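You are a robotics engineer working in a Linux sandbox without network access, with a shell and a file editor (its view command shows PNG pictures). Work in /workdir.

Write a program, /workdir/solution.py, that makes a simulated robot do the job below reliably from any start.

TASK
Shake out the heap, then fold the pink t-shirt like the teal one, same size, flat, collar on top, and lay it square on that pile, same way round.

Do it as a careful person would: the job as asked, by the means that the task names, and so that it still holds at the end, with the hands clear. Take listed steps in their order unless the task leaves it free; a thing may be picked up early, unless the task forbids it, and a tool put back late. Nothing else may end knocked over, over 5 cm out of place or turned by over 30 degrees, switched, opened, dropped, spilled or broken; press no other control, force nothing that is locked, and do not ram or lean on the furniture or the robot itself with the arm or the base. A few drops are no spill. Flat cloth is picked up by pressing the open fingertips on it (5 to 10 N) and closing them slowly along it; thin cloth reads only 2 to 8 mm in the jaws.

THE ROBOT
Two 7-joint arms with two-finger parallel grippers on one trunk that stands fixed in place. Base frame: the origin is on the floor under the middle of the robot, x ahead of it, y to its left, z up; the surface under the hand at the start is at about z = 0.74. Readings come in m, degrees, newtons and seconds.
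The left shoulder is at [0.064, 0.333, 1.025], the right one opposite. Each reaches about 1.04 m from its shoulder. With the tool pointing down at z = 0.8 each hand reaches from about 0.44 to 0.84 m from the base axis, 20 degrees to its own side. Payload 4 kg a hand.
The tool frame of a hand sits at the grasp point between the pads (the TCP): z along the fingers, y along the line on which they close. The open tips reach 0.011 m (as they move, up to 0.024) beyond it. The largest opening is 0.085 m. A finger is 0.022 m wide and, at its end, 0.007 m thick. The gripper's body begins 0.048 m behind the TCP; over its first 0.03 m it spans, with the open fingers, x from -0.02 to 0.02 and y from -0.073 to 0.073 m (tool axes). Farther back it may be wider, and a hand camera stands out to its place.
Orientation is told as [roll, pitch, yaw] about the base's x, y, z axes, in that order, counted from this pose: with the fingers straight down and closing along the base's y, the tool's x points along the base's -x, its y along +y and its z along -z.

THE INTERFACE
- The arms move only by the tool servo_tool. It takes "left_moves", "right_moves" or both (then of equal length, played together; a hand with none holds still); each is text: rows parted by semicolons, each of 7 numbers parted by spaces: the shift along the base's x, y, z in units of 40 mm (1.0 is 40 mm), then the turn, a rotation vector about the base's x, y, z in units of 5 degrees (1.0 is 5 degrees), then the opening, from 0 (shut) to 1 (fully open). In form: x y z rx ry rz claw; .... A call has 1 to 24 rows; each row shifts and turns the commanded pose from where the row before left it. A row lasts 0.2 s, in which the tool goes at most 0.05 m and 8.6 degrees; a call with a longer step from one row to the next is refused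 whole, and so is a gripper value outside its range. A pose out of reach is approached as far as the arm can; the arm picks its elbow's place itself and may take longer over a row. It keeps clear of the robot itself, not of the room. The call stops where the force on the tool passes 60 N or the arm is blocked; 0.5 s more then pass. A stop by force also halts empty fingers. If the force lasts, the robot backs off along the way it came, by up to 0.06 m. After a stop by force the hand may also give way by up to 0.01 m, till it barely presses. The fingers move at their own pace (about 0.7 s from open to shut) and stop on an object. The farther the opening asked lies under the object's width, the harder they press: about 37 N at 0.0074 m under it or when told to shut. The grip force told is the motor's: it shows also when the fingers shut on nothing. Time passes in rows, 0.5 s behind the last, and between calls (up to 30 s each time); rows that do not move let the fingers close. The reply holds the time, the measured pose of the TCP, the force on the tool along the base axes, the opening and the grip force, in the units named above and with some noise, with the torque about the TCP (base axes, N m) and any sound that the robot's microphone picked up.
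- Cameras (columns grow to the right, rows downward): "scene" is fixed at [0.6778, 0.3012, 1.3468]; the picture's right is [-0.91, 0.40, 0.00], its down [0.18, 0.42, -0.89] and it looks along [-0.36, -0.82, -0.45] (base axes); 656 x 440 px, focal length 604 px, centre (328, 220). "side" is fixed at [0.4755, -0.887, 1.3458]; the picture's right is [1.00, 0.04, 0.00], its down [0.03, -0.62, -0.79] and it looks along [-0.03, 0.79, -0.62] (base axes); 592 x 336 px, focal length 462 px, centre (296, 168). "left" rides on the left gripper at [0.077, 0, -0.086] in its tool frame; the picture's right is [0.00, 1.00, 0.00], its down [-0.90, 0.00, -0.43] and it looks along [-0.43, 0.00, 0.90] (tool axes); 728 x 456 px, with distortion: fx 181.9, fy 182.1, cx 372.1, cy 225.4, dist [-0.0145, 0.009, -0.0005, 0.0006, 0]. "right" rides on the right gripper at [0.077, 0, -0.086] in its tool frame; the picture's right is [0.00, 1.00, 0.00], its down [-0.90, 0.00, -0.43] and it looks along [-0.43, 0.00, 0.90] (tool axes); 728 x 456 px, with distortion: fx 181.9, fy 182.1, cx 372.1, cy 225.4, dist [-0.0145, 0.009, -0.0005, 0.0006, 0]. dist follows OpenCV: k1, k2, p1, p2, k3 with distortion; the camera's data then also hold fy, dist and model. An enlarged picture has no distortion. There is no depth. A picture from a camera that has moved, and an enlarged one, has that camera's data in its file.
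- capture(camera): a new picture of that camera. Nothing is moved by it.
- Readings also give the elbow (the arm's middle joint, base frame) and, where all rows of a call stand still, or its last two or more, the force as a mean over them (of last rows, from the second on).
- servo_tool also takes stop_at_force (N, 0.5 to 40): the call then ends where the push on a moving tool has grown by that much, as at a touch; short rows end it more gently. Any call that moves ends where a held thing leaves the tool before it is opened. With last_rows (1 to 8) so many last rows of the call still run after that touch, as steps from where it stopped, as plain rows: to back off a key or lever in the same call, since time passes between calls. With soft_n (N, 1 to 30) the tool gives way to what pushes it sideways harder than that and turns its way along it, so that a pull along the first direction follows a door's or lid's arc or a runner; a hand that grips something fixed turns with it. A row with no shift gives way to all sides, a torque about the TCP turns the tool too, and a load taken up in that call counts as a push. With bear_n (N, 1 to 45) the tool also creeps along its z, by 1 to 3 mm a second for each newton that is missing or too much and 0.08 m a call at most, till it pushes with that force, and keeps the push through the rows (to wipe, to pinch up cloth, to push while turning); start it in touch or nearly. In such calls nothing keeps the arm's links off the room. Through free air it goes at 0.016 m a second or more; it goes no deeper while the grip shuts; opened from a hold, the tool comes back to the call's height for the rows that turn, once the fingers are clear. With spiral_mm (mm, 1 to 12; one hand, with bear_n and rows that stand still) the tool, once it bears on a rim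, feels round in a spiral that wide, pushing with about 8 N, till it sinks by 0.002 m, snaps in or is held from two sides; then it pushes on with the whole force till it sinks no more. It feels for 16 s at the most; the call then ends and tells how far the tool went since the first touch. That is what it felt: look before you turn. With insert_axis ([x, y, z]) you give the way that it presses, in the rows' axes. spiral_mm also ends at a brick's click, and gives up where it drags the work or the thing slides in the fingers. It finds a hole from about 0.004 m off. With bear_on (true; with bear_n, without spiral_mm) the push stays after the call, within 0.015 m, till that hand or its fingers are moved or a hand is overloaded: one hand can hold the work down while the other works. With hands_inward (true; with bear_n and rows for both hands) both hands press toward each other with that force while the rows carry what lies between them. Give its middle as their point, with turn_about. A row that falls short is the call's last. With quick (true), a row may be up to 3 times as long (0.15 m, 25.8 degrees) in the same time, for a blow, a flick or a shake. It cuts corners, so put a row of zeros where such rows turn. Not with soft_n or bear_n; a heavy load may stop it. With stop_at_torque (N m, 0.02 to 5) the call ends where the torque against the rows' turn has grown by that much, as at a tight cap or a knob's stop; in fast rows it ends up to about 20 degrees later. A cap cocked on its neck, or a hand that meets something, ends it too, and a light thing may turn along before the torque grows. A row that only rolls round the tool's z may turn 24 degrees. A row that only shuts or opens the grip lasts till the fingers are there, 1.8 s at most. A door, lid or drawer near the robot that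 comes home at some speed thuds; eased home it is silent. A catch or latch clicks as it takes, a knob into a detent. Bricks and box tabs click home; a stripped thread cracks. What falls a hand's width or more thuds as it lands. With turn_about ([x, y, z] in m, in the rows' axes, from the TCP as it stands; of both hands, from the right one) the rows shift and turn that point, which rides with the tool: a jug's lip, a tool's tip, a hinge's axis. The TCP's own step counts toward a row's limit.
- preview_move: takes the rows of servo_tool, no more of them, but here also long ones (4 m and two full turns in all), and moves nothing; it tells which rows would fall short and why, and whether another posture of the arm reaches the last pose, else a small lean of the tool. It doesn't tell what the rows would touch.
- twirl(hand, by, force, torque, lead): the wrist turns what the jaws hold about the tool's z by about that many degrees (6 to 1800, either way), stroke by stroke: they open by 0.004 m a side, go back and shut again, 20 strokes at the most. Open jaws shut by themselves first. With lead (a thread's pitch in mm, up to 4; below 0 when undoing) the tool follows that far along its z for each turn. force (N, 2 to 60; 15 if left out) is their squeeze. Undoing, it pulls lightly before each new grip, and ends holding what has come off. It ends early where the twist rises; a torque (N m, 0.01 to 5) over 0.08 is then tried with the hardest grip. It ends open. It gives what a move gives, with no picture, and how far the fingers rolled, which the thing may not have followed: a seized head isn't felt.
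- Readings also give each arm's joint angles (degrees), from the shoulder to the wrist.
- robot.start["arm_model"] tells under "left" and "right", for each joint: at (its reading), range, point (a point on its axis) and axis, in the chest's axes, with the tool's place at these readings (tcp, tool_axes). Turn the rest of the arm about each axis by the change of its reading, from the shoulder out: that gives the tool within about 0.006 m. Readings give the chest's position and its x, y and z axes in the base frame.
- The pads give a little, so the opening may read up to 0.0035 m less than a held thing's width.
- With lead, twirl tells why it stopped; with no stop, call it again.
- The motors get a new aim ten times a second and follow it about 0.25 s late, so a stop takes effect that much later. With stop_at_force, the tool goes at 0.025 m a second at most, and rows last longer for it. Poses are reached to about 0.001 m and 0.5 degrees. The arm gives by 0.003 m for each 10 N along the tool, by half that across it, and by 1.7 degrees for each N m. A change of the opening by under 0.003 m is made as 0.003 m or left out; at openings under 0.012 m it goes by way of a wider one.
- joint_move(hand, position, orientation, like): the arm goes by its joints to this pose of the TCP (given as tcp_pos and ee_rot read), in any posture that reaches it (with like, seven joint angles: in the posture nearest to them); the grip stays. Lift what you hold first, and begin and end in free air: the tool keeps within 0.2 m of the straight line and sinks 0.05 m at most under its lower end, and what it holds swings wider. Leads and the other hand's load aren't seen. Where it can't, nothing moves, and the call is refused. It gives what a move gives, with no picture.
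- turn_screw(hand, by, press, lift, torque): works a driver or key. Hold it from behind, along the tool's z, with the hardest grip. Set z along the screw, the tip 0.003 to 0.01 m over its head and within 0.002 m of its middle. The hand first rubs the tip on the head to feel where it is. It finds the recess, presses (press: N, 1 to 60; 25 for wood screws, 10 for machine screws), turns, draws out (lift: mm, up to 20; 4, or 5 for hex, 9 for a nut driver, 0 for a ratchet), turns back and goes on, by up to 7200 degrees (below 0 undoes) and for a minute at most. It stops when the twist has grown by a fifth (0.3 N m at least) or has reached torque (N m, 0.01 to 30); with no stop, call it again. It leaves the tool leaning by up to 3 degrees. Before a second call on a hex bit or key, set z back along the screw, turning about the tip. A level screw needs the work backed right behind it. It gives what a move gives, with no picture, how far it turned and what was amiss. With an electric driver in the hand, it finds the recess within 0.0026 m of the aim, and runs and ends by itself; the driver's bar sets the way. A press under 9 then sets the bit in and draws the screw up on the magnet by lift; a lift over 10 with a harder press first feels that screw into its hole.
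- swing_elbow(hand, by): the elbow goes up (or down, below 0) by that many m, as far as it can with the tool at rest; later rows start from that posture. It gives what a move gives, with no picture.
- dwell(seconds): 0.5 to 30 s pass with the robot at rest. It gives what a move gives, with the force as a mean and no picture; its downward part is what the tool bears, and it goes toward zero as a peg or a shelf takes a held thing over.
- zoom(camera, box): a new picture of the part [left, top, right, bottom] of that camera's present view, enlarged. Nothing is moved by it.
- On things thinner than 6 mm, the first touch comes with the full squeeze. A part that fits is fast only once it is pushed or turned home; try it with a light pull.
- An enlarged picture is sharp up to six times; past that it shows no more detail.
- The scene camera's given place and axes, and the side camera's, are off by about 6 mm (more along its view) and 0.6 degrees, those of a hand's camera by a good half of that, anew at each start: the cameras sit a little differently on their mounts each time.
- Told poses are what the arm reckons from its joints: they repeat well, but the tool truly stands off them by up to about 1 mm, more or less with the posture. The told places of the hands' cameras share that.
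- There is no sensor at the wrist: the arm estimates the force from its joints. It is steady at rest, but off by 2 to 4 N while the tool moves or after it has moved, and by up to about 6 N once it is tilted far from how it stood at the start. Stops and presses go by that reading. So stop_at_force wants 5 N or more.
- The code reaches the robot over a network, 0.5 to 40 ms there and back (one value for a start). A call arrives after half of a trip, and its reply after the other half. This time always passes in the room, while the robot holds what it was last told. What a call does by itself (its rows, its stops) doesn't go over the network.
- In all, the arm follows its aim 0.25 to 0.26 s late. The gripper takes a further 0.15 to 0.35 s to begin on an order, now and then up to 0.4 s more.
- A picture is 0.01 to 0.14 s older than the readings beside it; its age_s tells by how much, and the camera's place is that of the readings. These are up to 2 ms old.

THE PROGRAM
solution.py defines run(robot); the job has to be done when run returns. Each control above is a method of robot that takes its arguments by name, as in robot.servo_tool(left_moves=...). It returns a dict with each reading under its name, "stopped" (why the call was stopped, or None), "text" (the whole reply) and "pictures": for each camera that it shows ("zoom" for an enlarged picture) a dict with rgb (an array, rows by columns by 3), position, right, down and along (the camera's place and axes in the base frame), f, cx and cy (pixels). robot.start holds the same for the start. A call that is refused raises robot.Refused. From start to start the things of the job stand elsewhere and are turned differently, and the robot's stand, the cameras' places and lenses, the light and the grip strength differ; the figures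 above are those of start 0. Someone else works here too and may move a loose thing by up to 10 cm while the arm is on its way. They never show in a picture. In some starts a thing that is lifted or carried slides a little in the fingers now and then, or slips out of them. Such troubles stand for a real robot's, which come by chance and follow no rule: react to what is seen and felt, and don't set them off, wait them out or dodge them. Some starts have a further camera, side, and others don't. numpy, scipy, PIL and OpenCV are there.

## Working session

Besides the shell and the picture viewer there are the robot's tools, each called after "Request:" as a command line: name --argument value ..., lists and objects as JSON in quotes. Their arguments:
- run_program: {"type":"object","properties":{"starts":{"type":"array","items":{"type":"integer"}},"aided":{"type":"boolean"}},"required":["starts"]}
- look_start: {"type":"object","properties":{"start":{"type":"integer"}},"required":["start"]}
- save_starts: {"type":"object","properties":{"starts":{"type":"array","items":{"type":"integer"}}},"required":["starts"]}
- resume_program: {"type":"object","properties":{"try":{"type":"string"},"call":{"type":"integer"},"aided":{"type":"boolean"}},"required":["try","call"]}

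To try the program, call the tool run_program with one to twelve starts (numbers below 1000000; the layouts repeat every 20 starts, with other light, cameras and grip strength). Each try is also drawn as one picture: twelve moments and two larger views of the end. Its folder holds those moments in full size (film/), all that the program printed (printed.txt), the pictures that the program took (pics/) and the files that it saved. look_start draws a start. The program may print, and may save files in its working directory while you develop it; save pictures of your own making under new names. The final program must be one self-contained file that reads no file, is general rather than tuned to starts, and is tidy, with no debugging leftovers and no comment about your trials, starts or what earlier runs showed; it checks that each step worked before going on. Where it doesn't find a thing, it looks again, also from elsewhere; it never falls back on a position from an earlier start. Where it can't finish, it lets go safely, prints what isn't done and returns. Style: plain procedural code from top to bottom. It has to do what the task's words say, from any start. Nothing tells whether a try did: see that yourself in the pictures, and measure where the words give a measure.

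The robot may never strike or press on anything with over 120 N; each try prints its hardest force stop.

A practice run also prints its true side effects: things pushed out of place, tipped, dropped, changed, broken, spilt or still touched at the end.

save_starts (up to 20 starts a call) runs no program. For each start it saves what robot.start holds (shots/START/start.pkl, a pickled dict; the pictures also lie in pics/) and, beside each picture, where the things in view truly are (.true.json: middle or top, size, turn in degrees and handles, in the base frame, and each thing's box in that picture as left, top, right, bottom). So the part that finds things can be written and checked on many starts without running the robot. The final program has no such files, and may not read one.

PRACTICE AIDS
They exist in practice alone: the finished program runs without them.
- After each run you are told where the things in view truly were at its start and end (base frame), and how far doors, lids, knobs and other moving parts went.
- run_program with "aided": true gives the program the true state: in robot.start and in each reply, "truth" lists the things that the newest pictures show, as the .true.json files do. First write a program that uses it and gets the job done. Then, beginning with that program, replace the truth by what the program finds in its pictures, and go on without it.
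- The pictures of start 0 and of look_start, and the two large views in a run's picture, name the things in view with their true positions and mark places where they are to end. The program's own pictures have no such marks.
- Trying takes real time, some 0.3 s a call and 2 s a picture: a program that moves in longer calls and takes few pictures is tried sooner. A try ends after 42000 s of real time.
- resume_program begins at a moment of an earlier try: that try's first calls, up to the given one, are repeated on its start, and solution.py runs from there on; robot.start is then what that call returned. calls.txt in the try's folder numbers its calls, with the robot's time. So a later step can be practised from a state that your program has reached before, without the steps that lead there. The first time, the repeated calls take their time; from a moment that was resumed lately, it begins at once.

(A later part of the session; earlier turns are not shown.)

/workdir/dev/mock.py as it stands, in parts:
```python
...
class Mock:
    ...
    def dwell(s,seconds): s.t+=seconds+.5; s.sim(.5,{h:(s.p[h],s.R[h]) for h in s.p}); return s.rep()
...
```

```bash
cd /workdir; sed -n 860,1270p dev/main.py
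```

```text
def abreast(x, y, span, height, heading, tilt):
    """Waypoints for both hands, the left one at x, y and the right one span to the right of it."""
    return [way([x, y, now["table"] + height], heading, tilt, 0), way([x, y - span, now["table"] + height], heading, tilt / 2, 0)]


def together(*pairs):
    return dict(zip(HANDS, zip(*pairs)))


def spread_by_ends(length):
    """Take the lowest corner with the left hand, stretch the shirt and lay it away from the robot."""
    y = free_y() - 0.02
    foot = 0.46 + 1j * (y - 0.09)
    move({"right": [aloft("right", foot, length, 60), aloft("right", foot + 0.07 - 0.2j, length - 0.22, 30)],
          "left": [way([0.5, -0.03, now["table"] + 0.36], -55, 55), way(xyz(foot - 0.04 + 0.12j, now["table"] + 0.25), -62, 28, 0, 0.8)]}, 0.09, tag="drag")
    mask = glance("left", now["table"] + 0.004, is_pink)
    if not mask.any():
        raise Trouble("the low end is not in view")
    spots = GRID[mask]
    lead = (spots / unit(-0.3 + 1j)).real
    spot, inward = tip_hold(mask, spots[lead > lead.max() - 0.006].mean())
    log("  tip", spot, inward)  #D
    if abs(spot - foot) > 0.2 or not reaches("left", spot):
        raise Trouble("the low end did not come down on the table")
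    pinch({"left": (spot, heading_along("left", spot, inward), inward)}, 0.5, over=0.02)
    span = length - 0.125
    move(together([way([0.42, y, now["table"] + 0.3], -62, 25), way([0.48, y - span + 0.12, now["table"] + 0.56], -50, 30)],
                  abreast(0.36, y, span, 0.6, -68, 55)), 0.11, tag="spread")
    check_hold(HANDS)
    span = stretch(span, min(length + 0.03, 0.8))
    left = min(0.665, farthest_x("left", y, 0.01, REACH) - 0.03) + 1j * y
    rights = left - 1j * span * np.exp(-1j * np.radians(np.arange(40)))
    right = next((spot for spot in rights if reaches("right", spot + 0.025)), rights[-1])
    move(together(abreast(0.25, y, span, 0.52, -72, 50), abreast(0.25, y, span, 0.47, -72, 50),
                  [aloft("left", left, 0.025, 30), aloft("right", right, 0.025, 30)]), 0.08, tag="lay")
    check_hold(HANDS)
    let_go({h: 1 for h in HANDS})
    now.update(crease=(left, unit(1j * (left - right))), avoid=[(left, 0.5), (right, 0.5)])


def lay_by_side(pair, folding):
    """Lift the shirt by two points of one side, swing it out and lay it down, turned over, toward the robot."""
    (a, point_a), (b, point_b) = pair
    line = unit(b - a)
    headings = [degrees(line) if folding else heading_along(h, spot, line) for h, spot in zip(HANDS, (a, b))]
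    a, b = pinch({"left": (a, headings[0], line), "right": (b, headings[1], -line)}, 0.45 if folding else 0.55).values()
    span = abs(b - a) - (0 if folding else 0.025)
    rim = (both_sides([HEM, SHOULDER, COLLAR]) - point_a) / unit(point_b - point_a)
    y = free_y() + max(rim.real.min(), -0.1)
    move(together([way(xyz(s, now["table"] + 0.12)) for s in (a, a + span * line)], abreast(0.40, y, span, 0.62, -75, 55)), 0.11, tag="lift")
    check_hold(HANDS)
    far = min(0.785 if folding else 0.72, farthest_x("left", y, 0.48, 0.99), farthest_x("right", y - span, 0.48, 0.99))
    if folding:
        x = far - 0.39
        down = [abreast(x + 0.06, y, span, 0.05, -85, 5), abreast(x + 0.03, y, span, 0.026, -85, 5)]
    else:
        span = stretch(span, max(abs(b - a), abs(point_b - point_a)) + 0.02)
        x, down = 0.255, []
    move(together(abreast(0.31, y, span, 0.62, -70, 58)), 0.13, tag="back")
    move(together(abreast(0.55, y, span, 0.56, -60, 60), abreast(far, y, span, 0.48, -55, 60),
                  abreast(far - 0.15, y, span, 0.30, -65, 35), *down, abreast(x, y, span, 0.02, -85, 5)), 0.13, tag="swing")
    check_hold(HANDS)
    let_go({h: -1 for h in HANDS})
    now["crease"] = x + 1j * y, 1 + 0j


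def hold_on_pile():
    """A place near the collar's end where the shirt covers the pile, if it does."""
    to_lookouts()
    follow_pile(0.006)
    inside = np.minimum(depth_in(glance("left", now["top"] + 0.006, is_pink)), on_pile(GRID) - 0.015)
    spots = GRID[inside > 0.022]
    if len(spots):
        local = (spots - now["pile"]["middle"]) / now["pile"]["axis"]
        return spots[(local.real - abs(local.imag)).argmax()]
    return None


def open_further():
    """One step toward a flat shirt. Returns the holds for the first fold once it is flat."""
    crease = now["crease"]
    spot = None if crease else hold_on_pile()
    if spot is not None:
        late(7000)  #D
        length = hang_up(spot, -now["pile"]["axis"], now["top"] + 0.004)
    else:
        seen = look_at_shirt(flat=bool(crease))
        fit = fit_shirt(seen, crease) if crease else {"score": 0}
        log("  fit", fit)  #D
        doubt = 9
        if fit["score"] > 0.95:
            pair = fold_holds(seen, fit)
            if pair:
                keep("fold_side", seen, fit, [p[0] for p in pair])  #D
                return pair
            pair = side_holds(seen, fit)
            if pair and now["turns"] < 4:
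                keep("side", seen, fit, [p[0] for p in pair]); late(8800)  #D
                now["turns"] += 1
                return lay_by_side(pair, False)
            doubt, spot, _ = min(hem_holds(seen, fit, 1) + hem_holds(seen, fit, -1), key=lambda hold: hold[0])
            inward = -at(seen["out"], spot)
        if doubt > 2.2:
            spot, inward = best_tip(seen)
        keep("tip" if doubt > 2.2 else "hem", seen, fit if crease else None, [spot]); late(7500)  #D
        length = hang_up(spot, inward)
    now["turns"] = 0
    log("  length", length)  #D
    return lay_bundle(length) if length < 0.58 else spread_by_ends(length)


def put_down():
    """Lower whatever is held to the table beside the pile, let go, and draw the hands back."""
    full = [h for h in HANDS if now["aim"][h][6] == 0 and holds(h)]
    spots = {"left": 0.44 + 1j * (free_y() - 0.08), "right": 0.52 + 1j * (free_y() - 0.45)}
    steps = [{h: [way(grip=0.8)]} for h in HANDS if h not in full]
    steps += [{h: [way(here(h) + [0, 0.2 * k, max(now["table"] + 0.3 - here(h)[2], 0)])]}
              for h, k in (("right", -1), ("left", 1)) if h not in full]
    if full:
        steps += [{h: [way(here(h) + [0, 0, 0.1 * (here(h)[2] < now["table"] + 0.25)]), aloft(h, spots[h], 0.3, 30)] for h in full},
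                  {h: [aloft(h, spots[h], 0.08, 15)] for h in full},
                  {h: [way(grip=0.9)] for h in full}]
        steps += [{h: [aloft(h, spots[h], 0.3)]} for h in full[::-1]]
    for ways in steps:
        try:
            move(ways, 0.1, tag="put down")
        except Trouble as trouble:
            print("While letting go:", trouble)


# ---------------------------------------------------------------- folding

def near_edge(seen, guess):
    """The straight edge that lies near the guessed crease: its two ends and the way inward from it."""
    spots = (GRID[seen["mask"]] - guess[0]) / guess[1]
    spots = spots[abs(spots.real) < 0.07]
    if len(spots) < 1000 or np.ptp(spots.imag) < 0.2:
        raise Trouble("the folded edge is not where it was laid")
    low, high = np.percentile(spots.imag, [1, 99])
    columns = np.arange(low + 0.03, high - 0.03, 0.01)
    front = np.array([spots.real[abs(spots.imag - y) < 0.004].min(initial=0.07) for y in columns])
    off = abs(front - np.polyval(np.polyfit(columns, front, 1), columns))
    slant, shift = np.polyfit(columns[off <= np.percentile(off, 70)], front[off <= np.percentile(off, 70)], 1)
    inward = unit(1 - 1j * slant)
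    local = (spots - shift) / inward
    strip = local.imag[abs(local.real - INSET) < 0.003]
    return [guess[0] + guess[1] * (shift + inward * 1j * v) for v in (strip.max(), strip.min())], guess[1] * inward


def collar_beside(seen, end, along, inward):
    """The point of the folded edge that is level with the collar's tips, and how far the collar's middle lies from it."""
    half = now["pile"]["width"] / 2
    share, origin, axis = find_collar(seen, end + half * inward - top_edge(half - INSET).real * along, along)
    tips = (origin + axis * COLLAR.real - end) / along
    log("  collar", share, tips, degrees(axis / along), "true", beside(complex(*truth().get("neck", [0, 0])[:2]), (end, inward)))  #D
    if share < 0.4 or abs(abs(tips.imag) - half) > 0.025:
        raise Trouble("the collar does not lie in the middle")
    return end + tips.real * along, abs(tips.imag)


def follow_collar(lower):
    """Note where the lower layer has slid to: place = shift + turn * place before."""
    seen = outline(glance("left", now["table"] + 0.005, is_pink))
    share, more, twist = match(seen, lower["shift"] + lower["turn"] * lower["rim"], lower["turn"] * lower["out"], 0.07)
    if share < 0.5:
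        raise Trouble("the collar is lost from view")
    lower.update(shift=more + twist * lower["shift"], turn=twist * lower["turn"])
    log("  slid", share, lower["shift"] + (lower["turn"] - 1) * lower["left"], degrees(lower["turn"])); keep("hover", dict(seen, view=now["glance"]), None, list((lower["shift"] + lower["turn"] * lower["rim"])[::4]) + [lower["shift"] + lower["turn"] * lower["left"]])  #D


def fold_in_half(collar, hem, inward):
    """Carry the hem over toward the collar, following the lower layer as it slides.

    Returns how far short of the collar's tips the hem was put down, and where the folded edge then lies.
    """
    along = unit(collar - hem)
    points, out = rim_of(outline(glance("left", now["table"] + 0.005, is_pink)))
    ahead, inside = beside(points, (collar, along)), beside(points, (collar, inward))
    marks = (ahead > -0.055 - 0.3 * inside) & (points.real < 0.79)
    lower = {"rim": points[marks], "out": out[marks], "shift": 0, "turn": 1}
    lower["left"] = collar  #D
    start = pinch({"right": (hem + 0.015 * along + 0.016 * inward, degrees(inward), along)}, 0.38)["right"]
    snap("right", "end held")  #D
    short = 2 * (now["pile"]["length"] - 0.008) + BEND + beside(start, (collar, along))
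    end = collar - short * along + 0.016 * inward
    heading = now["aim"]["right"][3]

    def on_arc(share, aside, height):
        spot = start + (end - start) * share + aside * inward
        return way(xyz(lower["shift"] + lower["turn"] * spot, now["table"] + height), heading + degrees(lower["turn"]), 0)

    for stage in (((0.05, 0.01, 0.10), (0.25, 0.04, 0.19), (0.5, 0.07, 0.23), (0.7, 0.06, 0.20), (0.86, 0.035, 0.15)),
                  ((0.96, 0.01, 0.08), (1, 0, 0.035)), ((1, 0, 0.017),)):
        follow_collar(lower)
        move({"right": [on_arc(*point) for point in stage]}, 0.07, tag="carry")
        snap("scene", "carry")  #D
    log("  NOTE short", short)  #D
    check_hold(["right"])
    spot = complex(*here("right")[:2])
    move({"right": [way(grip=0.3), way(here("right") + xyz(0.06 * along, -0.002), rows=3), way(here("right") + xyz(0.065 * along, 0.15))]}, 0.08, tag="sweep")
    return short, (spot - 0.016 * inward, lower["turn"] * inward)


def hold_edge(centre, direction, span, height, leans, tilts):
    """Waypoints for both hands on a level edge, the left one ahead in that direction."""
    return [way(xyz(centre + k * span / 2 * direction, height), degrees(direction), tilt, lean)
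            for k, tilt, lean in zip((1, -1), tilts, leans)]


def high_pose():
    """Leans and tilts of the hands high over the pile, where the left one must stay under the shelf."""
    return (-45, 20), (np.interp(now["pile"]["middle"].real, [0.46, 0.58], [20, 58]), 16)


def lift_package(short, edge):
    """Lift the half-folded shirt by its folded edge. Returns the span, and how to shift the hands over the pile."""
    seen = look_at_shirt()
    (left, right), inward = near_edge(seen, edge)
    along = unit(left - right)
    keep("lift", seen, None, [edge[0], left, right]); snap("scene", "half done")  #D
    collar, gap = collar_beside(seen, left, along, inward)
    length = abs(collar - right)
    log("  package: length", length, "short", short, "spot", beside(edge[0], (collar, along)), "hem off", beside(edge[0], (right, inward)))  #D
    if abs(length - now["pile"]["length"]) > 0.025:
        raise Trouble("the half fold is in the wrong place")
    heading = degrees(along)
    spots = list(pinch({"left": (collar - (short - 0.012) * along + 0.014 * inward, heading - 12, inward),
                        "right": (right + 0.022 * along + 0.014 * inward, heading, inward)}, 0.6).values())
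    span, centre = abs(spots[0] - spots[1]), np.mean(spots)
    pile, table = now["pile"], now["table"]
    high = table + SLEEVE.imag + pile["width"] / 2 + 0.07
    move(together(hold_edge(centre + 0.05 * inward, along, span, table + 0.15, (0, 0), (-10, 0)),
                  hold_edge(centre + 0.08 * inward, along, span, high, (-30, -30), (-35, 0)),
                  hold_edge(centre + 0.02 * inward, along, span, high - 0.03, (-30, -30), (-35, 0)),
                  hold_edge(centre + 0.09 * inward, along, span, high, (-30, -30), (-35, 0))), 0.1, tag="lift")
    snaps("lifted")  #D
    move(together(hold_edge((centre + pile["middle"]) / 2 + 0.04, unit(along + pile["axis"]), span, high, (-50, -10), (20, 22))), 0.08, tag="turn")
    check_hold(HANDS)
    follow_pile(0.025)
    wider = np.clip(gap - pile["width"] / 2, -0.005, 0.005)
    return span, {"along": 0.028 + span / 2 - length / 2, "held": wider, "loose": -wider}


def lay_on_pile(span, trim):
    """Lay the hanging shirt on the pile in a zigzag: first its loose side, then the front over that."""
    pile, top = now["pile"], now["top"]
    axis, width = pile["axis"], pile["width"]
    across, middle = -1j * axis, pile["middle"] + axis * trim["along"]
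    fold, held = trim["loose"] - width / 2, trim["held"] + width / 2
    front = held - fold
    loose = SLEEVE.imag - width / 2
    log("  lay", trim)  #D

    def hold(out, height, leans, tilts):
        return hold_edge(middle + across * out, axis, span, top + height, leans, tilts)

    move(together(hold(fold + loose, front + loose + 0.005, *high_pose()),
                  hold(fold + loose, front + loose, *high_pose())), 0.06, tag="over pile")
    snaps("over pile")  #D
    move(together(hold(fold, front + 0.005, (-20, 22), (10, 0)), hold(fold, front, (-20, 22), (10, 0))), tag="flap")
    snaps("flap")  #D
    move(together(hold(held - 0.016, 0.028, (3, 14), (0, 0))), tag="panel")
    snaps("panel")  #D
    check_hold(HANDS)
    now["laid"] = [complex(*here(h)[:2]) for h in HANDS], trim
    now["lays"] += 1
    let_go({h: across for h in HANDS}, 0.45)


def inspect():
    """Judge the shirt on the pile. Returns its faults, and how far its edges lie beyond the pile's."""
    to_lookouts()
    follow_pile(0.01)
    view = plan_view("left", now["top"] + 0.006, is_pink)
    seen = read(view, patch(view, is_pink))
    keep("result", seen); snaps("result")  #D
    return judge(seen)


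def extents(spots):
    """At the collar's end, at the other end, at the side that was held and at the loose side."""
    return np.array([spots.real.max(), -spots.real.min(), -spots.imag.min(), spots.imag.max()])


def judge(seen):
    pile = now["pile"]
    middle, axis = pile["middle"], pile["axis"]
    rim = rim_of(seen)[0]
    beyond = extents((rim - middle) / axis) - extents(pile["rim"])
    _, shift, turn = match(seen, middle + axis * pile["rim"], axis * pile["out"], 0.04)
    middle, axis = shift + turn * middle, turn * axis
    model = np.c_[pile["rim"].real, pile["rim"].imag].astype(np.float32)
    out = np.array([-cv2.pointPolygonTest(model, (p.real, p.imag), True) for p in ((rim - middle) / axis).tolist()])
    share, origin, collar_axis = find_collar(seen, middle + axis * (pile["length"] / 2 - COLLAR.real), axis)
    aside = ((origin + collar_axis * NAPE - middle) / axis).imag
    front = neckline(seen, origin, collar_axis)
    chest = (seen["depth"] > 0.02) & (((GRID - origin) / collar_axis).real < NAPE.real - 0.11)
    creased = (seen["dark"][chest] > 0.025).mean() if chest.any() else 1
    faults = {ASKEW: abs(beyond).max() > 0.019,
              WIDTH: abs(beyond[2:].sum()) > 0.022,
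              "it is too long or short": abs(beyond[:2].sum()) > 0.022,
              "a part sticks out or is missing": out.max() > 0.02 or out.min() < -0.035,
              "the collar is not on top in the middle": share < 0.4 or front < 0.7 or abs(aside) > 0.024,
              "it is creased": creased > 0.012}
    log("  result", beyond, "out", out.max(), out.min(), "turn", degrees(turn), "collar", share, aside, front, "creased", creased, [f for f in faults if faults[f]], truth("teal"))  #D
    return [fault for fault, found in faults.items() if found], beyond


def lay_again(grips, trim, beyond):
    """Take the shirt off the pile by the edge that was held last, and lay it so that it comes square."""
    axis = now["pile"]["axis"]
    inward = 1j * axis
    spots = list(pinch({h: (s + 0.01 * inward, degrees(axis), inward) for h, s in zip(HANDS, grips)}, 0.5, now["top"] + 0.002).values())
    span, centre = abs(spots[0] - spots[1]), np.mean(spots)
    move(together(hold_edge(centre + 0.2 * inward, axis, span, now["top"] + 0.27, (-20, 22), (10, 0)),
                  hold_edge(centre + 0.1 * inward, axis, span, now["top"] + 0.53, *high_pose())), 0.08, tag="lift again")
    check_hold(HANDS)
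    fixes = {"along": beyond[1] / 2 - beyond[0] / 2, "held": -beyond[2], "loose": beyond[3]}
    lay_on_pile(span, {name: trim[name] + 0.8 * np.clip(fixes[name], -0.03, 0.03) for name in trim})


def fold_and_lay():
    """From the first fold on."""
    seen = look_at_shirt()
    (left, right), inward = near_edge(seen, now["crease"])
    keep("half", seen, None, [left, right])  #D
    collar, _ = collar_beside(seen, left, unit(left - right), inward)
    log("  first fold: length", abs(collar - right))  #D
    if abs(abs(collar - right) - COLLAR.real) > 0.04:
        raise Trouble("the first fold is not straight")
    now["lays"] = 0
    lay_on_pile(*lift_package(*fold_in_half(collar, right, inward)))


# ---------------------------------------------------------------- the job

def prepare():
    """Find the pile, and feel how high its top and the table are."""
    to_lookouts()
    find_pile()
    clear = -depth_in(glance("right", now["table"], is_pink))
    spot = max(0.42 - 1j * np.arange(0.6, 0.95, 0.05), key=lambda s: min(at(clear, s), 0.25))
    now["table"] = feel_height("right", spot, now["table"])
    now["top"] = feel_height("left", now["pile"]["middle"] - 0.05, now["table"] + 0.04)
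    to_lookouts()
    find_pile()
    now["ready"] = True


def resumed(robot):  #D
    now.update(robot.start, robot=robot, table=0.74, top=0.778, ready=True, turns=0, t0=time.time(), last=time.time(), kept=0, id=17, crease=None, laid=None, avoid=[], lays=0)  #D
    now.update(robot.dwell(seconds=0.5)); now["sim"] = now["time"]  #D
    now["shoulder"] = {"left": np.array([0.064, 0.333, 1.025]), "right": np.array([0.062, -0.335, 1.025])}  #D
    now["aim"] = {h: np.array([*LOOK[h][0], 0, 5, 0, 1.0]) for h in HANDS}  #D
    find_pile()  #D
    seen = look_at_shirt()  #D
    (left, right), inward = near_edge(seen, (0.385 - 0.24j, 1 + 0j))  #D
    keep("half", seen, None, [left, right])  #D
    collar, _ = collar_beside(seen, right, unit(right - left), inward)  #D
    globals()["follow_collar"] = lambda lower: None  #D
    spot, inward = fold_in_half(collar, left, inward)  #D
    keep("lift", look_at_shirt(), None, [spot, collar]); snap("scene", "done")  #D
def run(robot):
    began = time.time()
    now.clear()
    if robot.start.get("time", 99) > 50:  #D
        try: return resumed(robot)  #D
        except Exception: print(traceback.format_exc()[-600:]); return log(traceback.format_exc())  #D
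    now.update(robot.start, robot=robot, table=0.74, top=0.78, ready=False, turns=0, crease=None, laid=None, avoid=[])
    now.update(t0=time.time(), last=time.time(), sim=now["time"], kept=0, id=int(os.path.basename(os.getcwd()).split("start")[-1].split("_")[0]))  #D
    chest = np.array(now["chest position"]), np.array(now["chest axes"])
    now["shoulder"] = {h: chest[0] + np.array(now["arm_model"][h]["point"][1]) @ chest[1] for h in HANDS}
    now["aim"] = {h: np.array([0, 0, 0, 0, 0, 0, 1.0]) for h in HANDS}
    for hand in HANDS:
        resume(hand)
    for _ in range(70):
        faults = ["the shirt is not folded"]
        try:
            if not now["ready"]:
                prepare()
            if now["laid"]:
                faults, beyond = inspect()
                print("On the pile:", "; ".join(faults) or "folded neatly")
                if not faults or time.time() - began > LAST_START:
                    break
                laid, now["laid"] = now["laid"], None
                if set(faults) <= {ASKEW, WIDTH} and now["lays"] < 3:
                    late(10000)  #D
                    lay_again(*laid, beyond)
                    continue
            if time.time() - began > LAST_STEP:
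                break
            pair = open_further()
            if pair:
                late(9500)  #D
                lay_by_side(pair, True)
                fold_and_lay()
        except Trouble as trouble:
            print("Looking again, because", trouble)
            log("TROUBLE", trouble)  #D
            if "pile" in now:
                put_down()
        except Exception:  #D
            print(traceback.format_exc()[-400:]); log(traceback.format_exc())  #D
            break  #D
    print("Not done: " + "; ".join(faults) if faults else "Done.")
```

```bash
cd /workdir; ls dev runs | head -120; cat dev/res.py; cat dev/brief.sh; nproc; free -g
```

```text
dev:
__pycache__
brief.sh
draw.py
fit.py
flap.py
j.sh
j2.sh
kin.py
lib0.py
lib1.py
logs.py
main.py
main_r1.py
main_r2.py
main_r3.py
main_r4.py
mock.py
mock0.py
mosaic.py
pp.py
replay.py
res.py
see.py
sheet.py
t1.py
t2.py
t3.py
t4.py
t5.py
t6.py
t7.py
t8.py
tagpics.py
util.py

runs:
002_start0
003_start0
003_start1
003_start3
003_start4
004_start0
004_start1
005_start0
005_start1
005_start10
005_start11
005_start2
005_start3
005_start4
005_start5
005_start6
005_start7
005_start8
005_start9
006_start12
006_start13
007_start14
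008_start12
008_start13
008_start14
008_start15
008_start16
008_start17
008_start18
008_start19
009_start0
009_start1
009_start10
009_start11
009_start2
009_start3
009_start4
009_start5
009_start6
009_start7
009_start8
009_start9
010_start12
010_start13
010_start14
010_start15
010_start16
010_start17
010_start18
010_start19
010_start20
010_start21
010_start22
010_start23
011_start17
012_start17
013_start17
014_start17
015_start7
016_start17
017_start17
018_start17
019_start24
019_start25
019_start26
019_start27
019_start28
019_start29
019_start30
019_start31
019_start32
019_start33
019_start34
019_start35
import sys,glob,re; sys.path.insert(0,'/workdir/dev')
import draw,util,cv2,numpy as np,pickle
import main as M
# results in the pile's frame with the true pile rectangle
ims=[]; W=int(sys.argv[2]); S=W/0.44
for r in sys.argv[3:]:
    log=open(r+'/log.txt').read()
    m=re.findall(r"  pile \((.*?)\) (\S+) (\S+) (\S+)",log)[-1]; mid=complex(m[0]); ax=np.exp(1j*np.radians(float(m[1])))
    t=re.findall(r"teal t-shirt', 'centre': \[(\S+), (\S+), .*?'yaw': (\S+),",log)
    for f in sorted(glob.glob(r+'/v*result.png')):
        v,fit,spots,tr,cr=draw.kept(f)
        if t: mid=complex(float(t[-1][0]),float(t[-1][1])); ax=np.exp(1j*np.radians(float(t[-1][2])+90))
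        H=int(0.50*S); u,w=np.meshgrid(np.arange(W),np.arange(H)); z=mid+ax*((H/2-w)/S+1j*(W/2-u)/S)
        im=cv2.remap(v.astype(np.uint8),((z.imag-M.Y0)/M.RES).astype(np.float32),((z.real-M.X0)/M.RES).astype(np.float32),cv2.INTER_CUBIC)
        im=np.clip(im*(190/np.percentile(im,90)),0,255).astype(np.uint8)
        for g,c in((0,(255,255,0)),(0.025,(255,0,0))):
            cv2.rectangle(im,(int(W/2-(.143+g)*S),int(H/2-(.186+g)*S)),(int(W/2+(.143+g)*S),int(H/2+(.186+g)*S)),c,1)
        cv2.putText(im,r.split('/')[-1]+' '+f.split('/v')[-1][:2],(3,H-6),0,0.5,(0,0,255),1); ims.append(im)
util.save('/workdir/view/a.png',util.tile(ims,int(sys.argv[1])))
grep -v "^ *pic" $1/log.txt | grep "^\[\|  [lr]:\|SHORT\|TROUBLE" | sed 's/F\[.*q\[/q[/; s/real.*(/(/; s/\(0\.[0-9][0-9]\)[0-9]*/\1/g; s/\(1\.[0-9][0-9]\)[0-9]*/\1/g; s/,//g' | tr -s ' ' | tr '\n' ' ' | sed 's/ \[\([a-z ]*[a-z]\) /\n[\1 /g'
2
               total        used        free      shared  buff/cache   available
Mem:               3           0           3           0           0           3
Swap:              0           0           0
```

```bash
cd /workdir; python3 dev/res.py 3 520 runs/019_start24 runs/019_start25 runs/019_start27 runs/019_start28 runs/019_start33; grep -n "result\|first fold\|collar \|package\|NOTE" runs/019_start{24,25,27,28,33}/log.txt | cut -c1-330
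```

```text
runs/019_start24/log.txt:170:  flat: collar 0.653 hem 0.414 front 0.286 score 1.863
runs/019_start24/log.txt:228:  flat: collar 0.711 hem 0.947 front 0.313 score 1.929
runs/019_start24/log.txt:273:  flat: collar 0.907 hem 0.97 front 1.0 score 2.142
runs/019_start24/log.txt:320:  collar 0.867 (0.023-0.147j) -2.578 true 0.152
runs/019_start24/log.txt:321:  first fold: length 0.685
runs/019_start24/log.txt:348:  NOTE short 0.095
runs/019_start24/log.txt:360:  collar 0.838 (0.026-0.15j) -2.292 true 0.158
runs/019_start24/log.txt:361:  package: length 0.369 short 0.095 spot -0.123 hem off 0.006
runs/019_start24/log.txt:415:  kept 13_result area 0.094 {'name': 'pink t-shirt', 'centre': [0.493, -0.074, 0.796], 'corners': [[0.304, -0.062, 0.784], [0.403, -0.271, 0.796], [0.674, -0.143, 0.801], [0.622, 0.087, 0.794]], 'top_z': 0.824, 'own_corners': [[0.59, -0.006, 0.784], [0.613, -0.059, 0.788], [0.565, -0.016, 0.81], [0.5
runs/019_start24/log.txt:416:   pic 234_scene.png result {'own_corners': [[0.59, -0.006, 0.784], [0.613, -0.059, 0.788], [0.565, -0.016, 0.81], [0.505, -0.095, 0.787]], 'lies_open': 0.27, 'neck': [0.641, 0.013, 0.781]}
runs/019_start24/log.txt:417:   pic 235_right.png result {'own_corners': [[0.59, -0.006, 0.784], [0.613, -0.059, 0.788], [0.565, -0.016, 0.81], [0.505, -0.095, 0.787]], 'lies_open': 0.27, 'neck': [0.641, 0.013, 0.781]}
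runs/019_start24/log.txt:418:   pic 236_left.png result {'own_corners': [[0.59, -0.006, 0.784], [0.613, -0.059, 0.788], [0.565, -0.016, 0.81], [0.505, -0.095, 0.787]], 'lies_open': 0.27, 'neck': [0.641, 0.013, 0.781]}
runs/019_start24/log.txt:419:  result [ 0.005  0.005  0.021 -0.006] out 0.022 -0.021 turn 4.838 collar 0.801 0.016 1.0 creased 0.005 ['it is not square on the pile', 'a part sticks out or is missing'] {'name': 'folded teal t-shirt', 'centre': [0.497, -0.068, 0.769], 'size': [0.286, 0.372, 0.02], 'yaw': -70.0, 'tilt': 0, 'foot_to
runs/019_start25/log.txt:293:  flat: collar 0.0 hem 0.662 front 0.0 score 1.63
runs/019_start25/log.txt:349:  flat: collar 0.554 hem 0.95 front 0.733 score 2.135
runs/019_start25/log.txt:392:  flat: collar 0.87 hem 0.936 front 1.0 score 2.253
runs/019_start25/log.txt:427:  collar 0.731 (0.021-0.153j) -0.286 true 0.15
runs/019_start25/log.txt:428:  first fold: length 0.679
runs/019_start25/log.txt:455:  NOTE short 0.094
runs/019_start25/log.txt:467:  collar 0.746 (0.02-0.165j) -2.578 true 0.164
runs/019_start25/log.txt:468:  package: length 0.356 short 0.094 spot -0.093 hem off 0.011
runs/019_start25/log.txt:530:  kept 15_result area 0.095 {'name': 'pink t-shirt', 'centre': [0.512, -0.019, 0.792], 'corners': [[0.33, 0.069, 0.781], [0.386, -0.165, 0.797], [0.689, -0.119, 0.801], [0.662, 0.155, 0.781]], 'top_z': 0.818, 'own_corners': [[0.64, 0.026, 0.781], [0.666, -0.067, 0.782], [0.598, 0.051, 0.805], [0.559,
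runs/019_start25/log.txt:531:   pic 302_scene.png result {'own_corners': [[0.64, 0.026, 0.781], [0.666, -0.067, 0.782], [0.598, 0.051, 0.805], [0.559, -0.091, 0.78]], 'lies_open': 0.28, 'neck': [0.683, 0.047, 0.781]}
runs/019_start25/log.txt:532:   pic 303_right.png result {'own_corners': [[0.64, 0.026, 0.781], [0.666, -0.067, 0.782], [0.598, 0.051, 0.805], [0.559, -0.091, 0.78]], 'lies_open': 0.28, 'neck': [0.683, 0.047, 0.781]}
runs/019_start25/log.txt:533:   pic 304_left.png result {'own_corners': [[0.64, 0.026, 0.781], [0.666, -0.067, 0.782], [0.598, 0.051, 0.805], [0.559, -0.091, 0.78]], 'lies_open': 0.28, 'neck': [0.683, 0.047, 0.781]}
runs/019_start25/log.txt:534:  result [ 0.009  0.011  0.017 -0.003] out 0.025 -0.012 turn 4.711 collar 0.789 0.028 1.0 creased 0.005 ['a part sticks out or is missing', 'the collar is not on top in the middle'] {'name': 'folded teal t-shirt', 'centre': [0.526, -0.003, 0.769], 'size': [0.286, 0.372, 0.02], 'yaw': -83.0, 'tilt': 0
runs/019_start27/log.txt:177:  flat: collar 0.884 hem 0.603 front 0.311 score 1.383
runs/019_start27/log.txt:363:  flat: collar 0.571 hem 0.024 front 0.8 score 1.063
runs/019_start27/log.txt:409:  flat: collar 0.731 hem 0.475 front 0.341 score 1.567
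runs/019_start27/log.txt:454:  flat: collar 0.769 hem 0.959 front 1.0 score 2.02
runs/019_start27/log.txt:498:  collar 0.725 (0.016-0.148j) -1.576 true 0.153
runs/019_start27/log.txt:499:  first fold: length 0.66
runs/019_start27/log.txt:526:  NOTE short 0.115
runs/019_start27/log.txt:538:  collar 0.717 (0.013-0.155j) -1.576 true 0.159
runs/019_start27/log.txt:539:  package: length 0.37 short 0.115 spot -0.119 hem off 0.006
runs/019_start27/log.txt:593:  kept 16_result area 0.09 {'name': 'pink t-shirt', 'centre': [0.402, -0.08, 0.797], 'corners': [[0.226, 0.014, 0.787], [0.257, -0.227, 0.794], [0.527, -0.208, 0.794], [0.597, 0.02, 0.788]], 'top_z': 0.837, 'own_corners': [[0.486, -0.107, 0.792], [0.499, -0.097, 0.795], [0.488, -0.022, 0.81], [0.425,
runs/019_start27/log.txt:594:   pic 329_scene.png result {'own_corners': [[0.486, -0.107, 0.792], [0.499, -0.097, 0.795], [0.488, -0.022, 0.81], [0.425, -0.057, 0.78]], 'lies_open': 0.26, 'neck': [0.597, -0.015, 0.792]}
runs/019_start27/log.txt:595:   pic 330_right.png result {'own_corners': [[0.486, -0.107, 0.792], [0.499, -0.097, 0.795], [0.488, -0.022, 0.81], [0.425, -0.057, 0.78]], 'lies_open': 0.26, 'neck': [0.597, -0.015, 0.792]}
runs/019_start27/log.txt:596:   pic 331_left.png result {'own_corners': [[0.486, -0.107, 0.792], [0.499, -0.097, 0.795], [0.488, -0.022, 0.81], [0.425, -0.057, 0.78]], 'lies_open': 0.26, 'neck': [0.597, -0.015, 0.792]}
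runs/019_start27/log.txt:597:  result [ 0.003  0.024  0.019 -0.01 ] out 0.027 -0.029 turn 6.239 collar 0.379 0.008 1.0 creased 0.015 ['it is not square on the pile', 'it is too long or short', 'a part sticks out or is missing', 'the collar is not on top in the middle', 'it is creased'] {'name': 'folded teal t-shirt', 'centre': [
runs/019_start28/log.txt:144:  flat: collar 0.92 hem 0.117 front 0.3 score 1.616
runs/019_start28/log.txt:194:  flat: collar 0.866 hem 0.274 front 0.24 score 1.678
runs/019_start28/log.txt:246:  flat: collar 0.871 hem 0.948 front 0.332 score 2.138
runs/019_start28/log.txt:289:  flat: collar 0.832 hem 0.924 front 1.0 score 2.106
runs/019_start28/log.txt:336:  collar 0.739 (0.019-0.154j) -2.865 true 0.151
runs/019_start28/log.txt:337:  first fold: length 0.683
runs/019_start28/log.txt:364:  NOTE short 0.094
runs/019_start28/log.txt:376:  collar 0.792 (0.02-0.162j) -3.724 true 0.161
runs/019_start28/log.txt:377:  package: length 0.359 short 0.094 spot -0.121 hem off 0.008
runs/019_start28/log.txt:431:  kept 14_result area 0.102 {'name': 'pink t-shirt', 'centre': [0.468, -0.08, 0.791], 'corners': [[0.282, 0.015, 0.801], [0.341, -0.238, 0.818], [0.656, -0.192, 0.78], [0.614, 0.088, 0.799]], 'top_z': 0.824, 'own_corners': [[0.583, -0.047, 0.781], [0.62, -0.147, 0.781], [0.574, -0.026, 0.797], [0.483
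runs/019_start28/log.txt:432:   pic 248_scene.png result {'own_corners': [[0.583, -0.047, 0.781], [0.62, -0.147, 0.781], [0.574, -0.026, 0.797], [0.483, -0.125, 0.78]], 'lies_open': 0.3, 'neck': [0.646, -0.012, 0.781]}
runs/019_start28/log.txt:433:   pic 249_right.png result {'own_corners': [[0.583, -0.047, 0.781], [0.62, -0.147, 0.781], [0.574, -0.026, 0.797], [0.483, -0.125, 0.78]], 'lies_open': 0.3, 'neck': [0.646, -0.012, 0.781]}
runs/019_start28/log.txt:434:   pic 250_left.png result {'own_corners': [[0.583, -0.047, 0.781], [0.62, -0.147, 0.781], [0.574, -0.026, 0.797], [0.483, -0.125, 0.78]], 'lies_open': 0.3, 'neck': [0.646, -0.012, 0.781]}
runs/019_start28/log.txt:435:  result [ 0.017  0.022  0.035 -0.005] out 0.029 -0.008 turn 4.966 collar 0.835 0.026 1.0 creased 0.011 ['it is not square on the pile', 'it is too wide or narrow', 'it is too long or short', 'a part sticks out or is missing', 'the collar is not on top in the middle'] {'name': 'folded teal t-shirt', 
runs/019_start33/log.txt:110:  flat: collar 0.475 hem 0.339 front 0.283 score 1.52
runs/019_start33/log.txt:156:  flat: collar 0.738 hem 0.947 front 0.278 score 2.16
runs/019_start33/log.txt:199:  flat: collar 0.738 hem 0.94 front 1.0 score 2.08
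runs/019_start33/log.txt:250:  collar 0.73 (0.021-0.146j) 0.0 true 0.144
runs/019_start33/log.txt:251:  first fold: length 0.699
runs/019_start33/log.txt:278:  NOTE short 0.078
runs/019_start33/log.txt:290:  collar 0.741 (0.022-0.155j) 0.0 true 0.154
runs/019_start33/log.txt:291:  package: length 0.364 short 0.078 spot -0.125 hem off 0.008
runs/019_start33/log.txt:345:  kept 12_result area 0.101 {'name': 'pink t-shirt', 'centre': [0.557, -0.112, 0.792], 'corners': [[0.373, -0.027, 0.784], [0.434, -0.267, 0.795], [0.754, -0.238, 0.786], [0.714, 0.06, 0.788]], 'top_z': 0.83, 'own_corners': [[0.612, -0.087, 0.785], [0.691, -0.17, 0.783], [0.671, -0.063, 0.79], [0.618
runs/019_start33/log.txt:346:   pic 202_scene.png result {'own_corners': [[0.612, -0.087, 0.785], [0.691, -0.17, 0.783], [0.671, -0.063, 0.79], [0.618, -0.148, 0.78]], 'lies_open': 0.3, 'neck': [0.752, -0.082, 0.781]}
runs/019_start33/log.txt:347:   pic 203_right.png result {'own_corners': [[0.612, -0.087, 0.785], [0.691, -0.17, 0.783], [0.671, -0.063, 0.79], [0.618, -0.148, 0.78]], 'lies_open': 0.3, 'neck': [0.752, -0.082, 0.781]}
runs/019_start33/log.txt:348:   pic 204_left.png result {'own_corners': [[0.612, -0.087, 0.785], [0.691, -0.17, 0.783], [0.671, -0.063, 0.79], [0.618, -0.148, 0.78]], 'lies_open': 0.3, 'neck': [0.752, -0.082, 0.781]}
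runs/019_start33/log.txt:349:  result [ 0.009  0.022  0.032 -0.009] out 0.024 -0.008 turn 4.074 collar 0.871 -0.001 1.0 creased 0.008 ['it is not square on the pile', 'it is too wide or narrow', 'it is too long or short', 'a part sticks out or is missing'] {}
runs/019_start33/log.txt:420:  flat: collar 0.356 hem 0.016 front 0.294 score 1.186
runs/019_start33/log.txt:472:  flat: collar 0.633 hem 0.002 front 1.0 score 1.382
```

View /workdir/view/a.png

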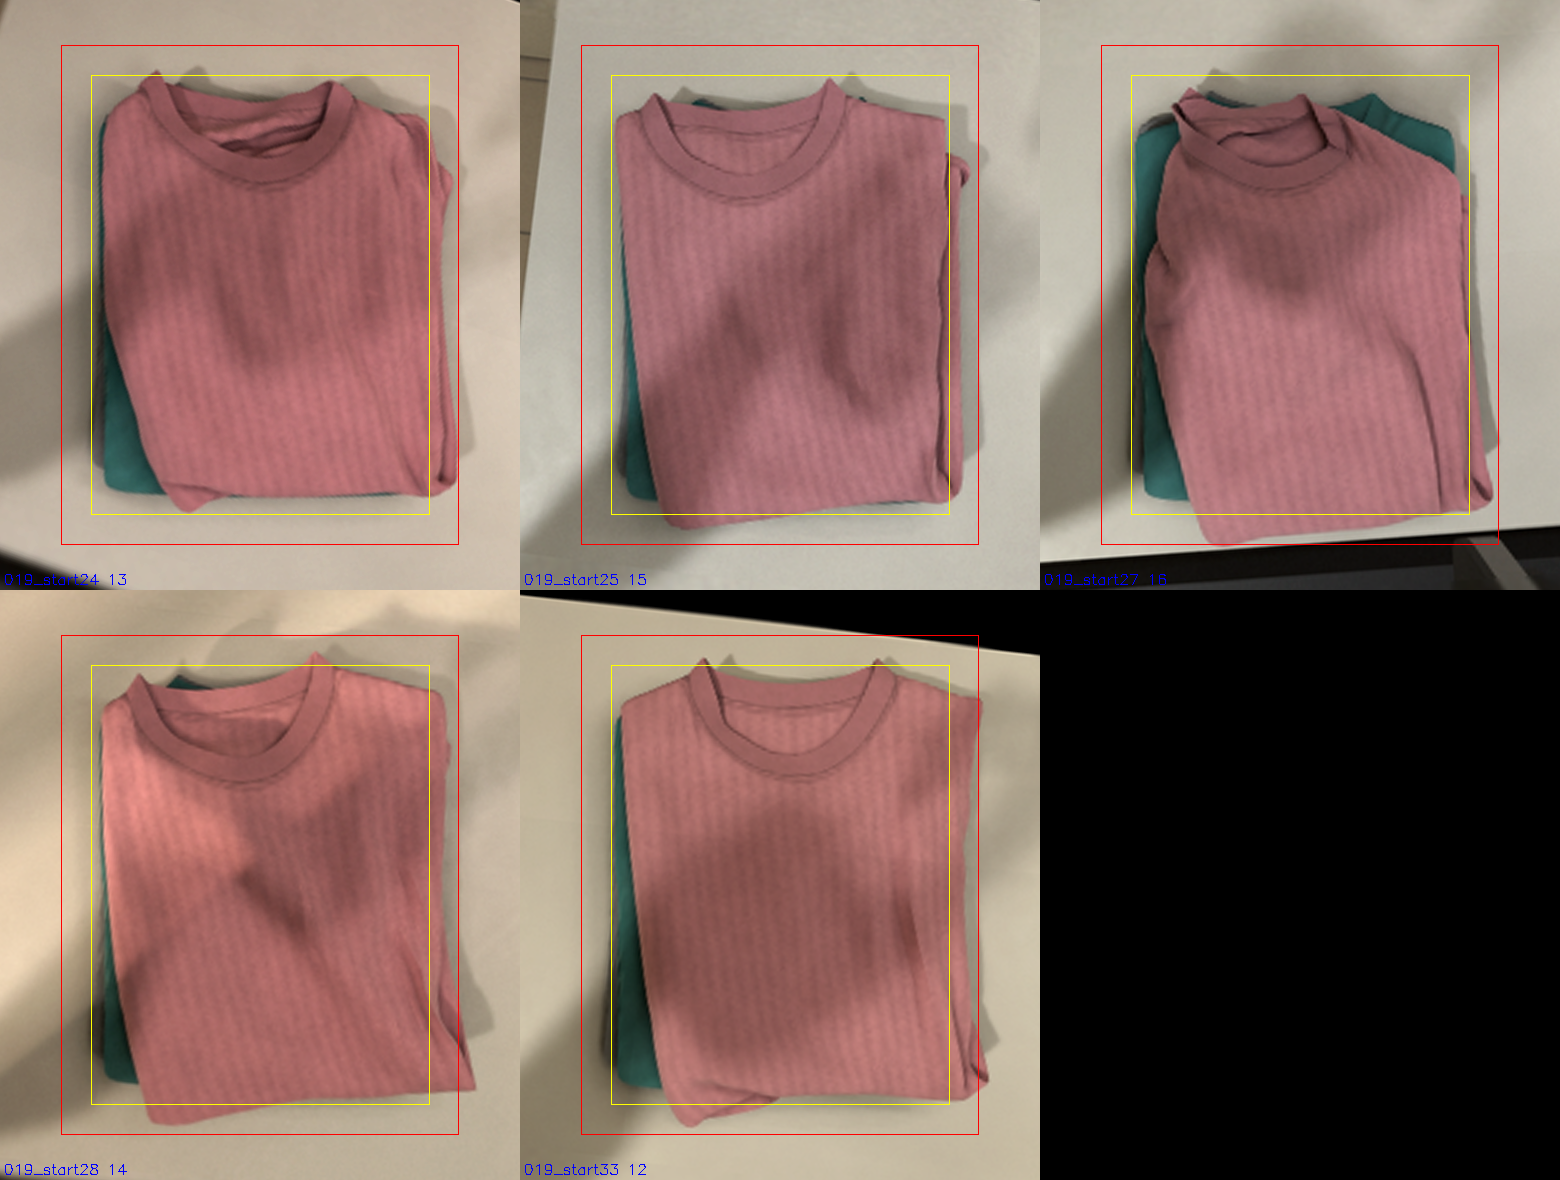

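```bash
cd /workdir; cat > solution.py <<'E'
import time
def run(robot):
    print(time.time()); robot.dwell(seconds=2); print(time.time())
E
```

```text
(no output)
```

Request:
run_program --starts '[24]' --aided true

```text
start 24: the program ran to its end; ended at 3 s after 1 calls; force stops 0; side effects: none; picture: runs/020_start24/film.png
truly, at the start (base frame, m): pink t-shirt middle [0.563, -0.432, 0.781], its own corners (two of the hem, then the upper outer ends) [[0.469, -0.539, 0.742], [0.547, -0.424, 0.741], [0.6, -0.541, 0.743], [0.464, -0.464, 0.741]], the middle of its top edge [0.628, -0.307, 0.749], 13% lying open; folded teal t-shirt middle [0.497, -0.068, 0.769], turned -70.0 degrees; folded grey t-shirt middle [0.508, -0.062, 0.749], turned -73.0 degrees
truly, at the end (base frame, m): pink t-shirt middle [0.563, -0.432, 0.781], its own corners (two of the hem, then the upper outer ends) [[0.469, -0.539, 0.742], [0.547, -0.424, 0.741], [0.6, -0.541, 0.743], [0.464, -0.464, 0.741]], the middle of its top edge [0.628, -0.307, 0.749], 13% lying open; folded teal t-shirt middle [0.497, -0.068, 0.769], turned -70.0 degrees; folded grey t-shirt middle [0.508, -0.062, 0.749], turned -73.0 degrees
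1798492568.7400613
1798492576.5238311
```

Request:
run_program --starts '[25]' --aided true

```text
start 25: the program ran to its end; ended at 3 s after 1 calls; force stops 0; side effects: none; picture: runs/021_start25/film.png
truly, at the start (base frame, m): pink t-shirt middle [0.55, -0.439, 0.783], its own corners (two of the hem, then the upper outer ends) [[0.55, -0.554, 0.742], [0.568, -0.492, 0.741], [0.681, -0.434, 0.751], [0.609, -0.489, 0.741]], the middle of its top edge [0.573, -0.365, 0.763], 13% lying open; folded teal t-shirt middle [0.526, -0.003, 0.769], turned -83.0 degrees; folded grey t-shirt middle [0.54, 0.01, 0.749], turned -86.0 degrees
truly, at the end (base frame, m): pink t-shirt middle [0.55, -0.439, 0.783], its own corners (two of the hem, then the upper outer ends) [[0.55, -0.554, 0.742], [0.568, -0.492, 0.741], [0.681, -0.434, 0.751], [0.609, -0.489, 0.741]], the middle of its top edge [0.573, -0.365, 0.763], 13% lying open; folded teal t-shirt middle [0.526, -0.003, 0.769], turned -83.0 degrees; folded grey t-shirt middle [0.54, 0.01, 0.749], turned -86.0 degrees
1798492636.840629
1798492643.3360262
```

```bash
cd /workdir; cp dev/main.py solution.py; tail runs/02*/printed.txt
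```

```text
==> runs/020_start24/printed.txt <==
1798492568.7400613
1798492576.5238311

==> runs/021_start25/printed.txt <==
1798492636.840629
1798492643.3360262
```

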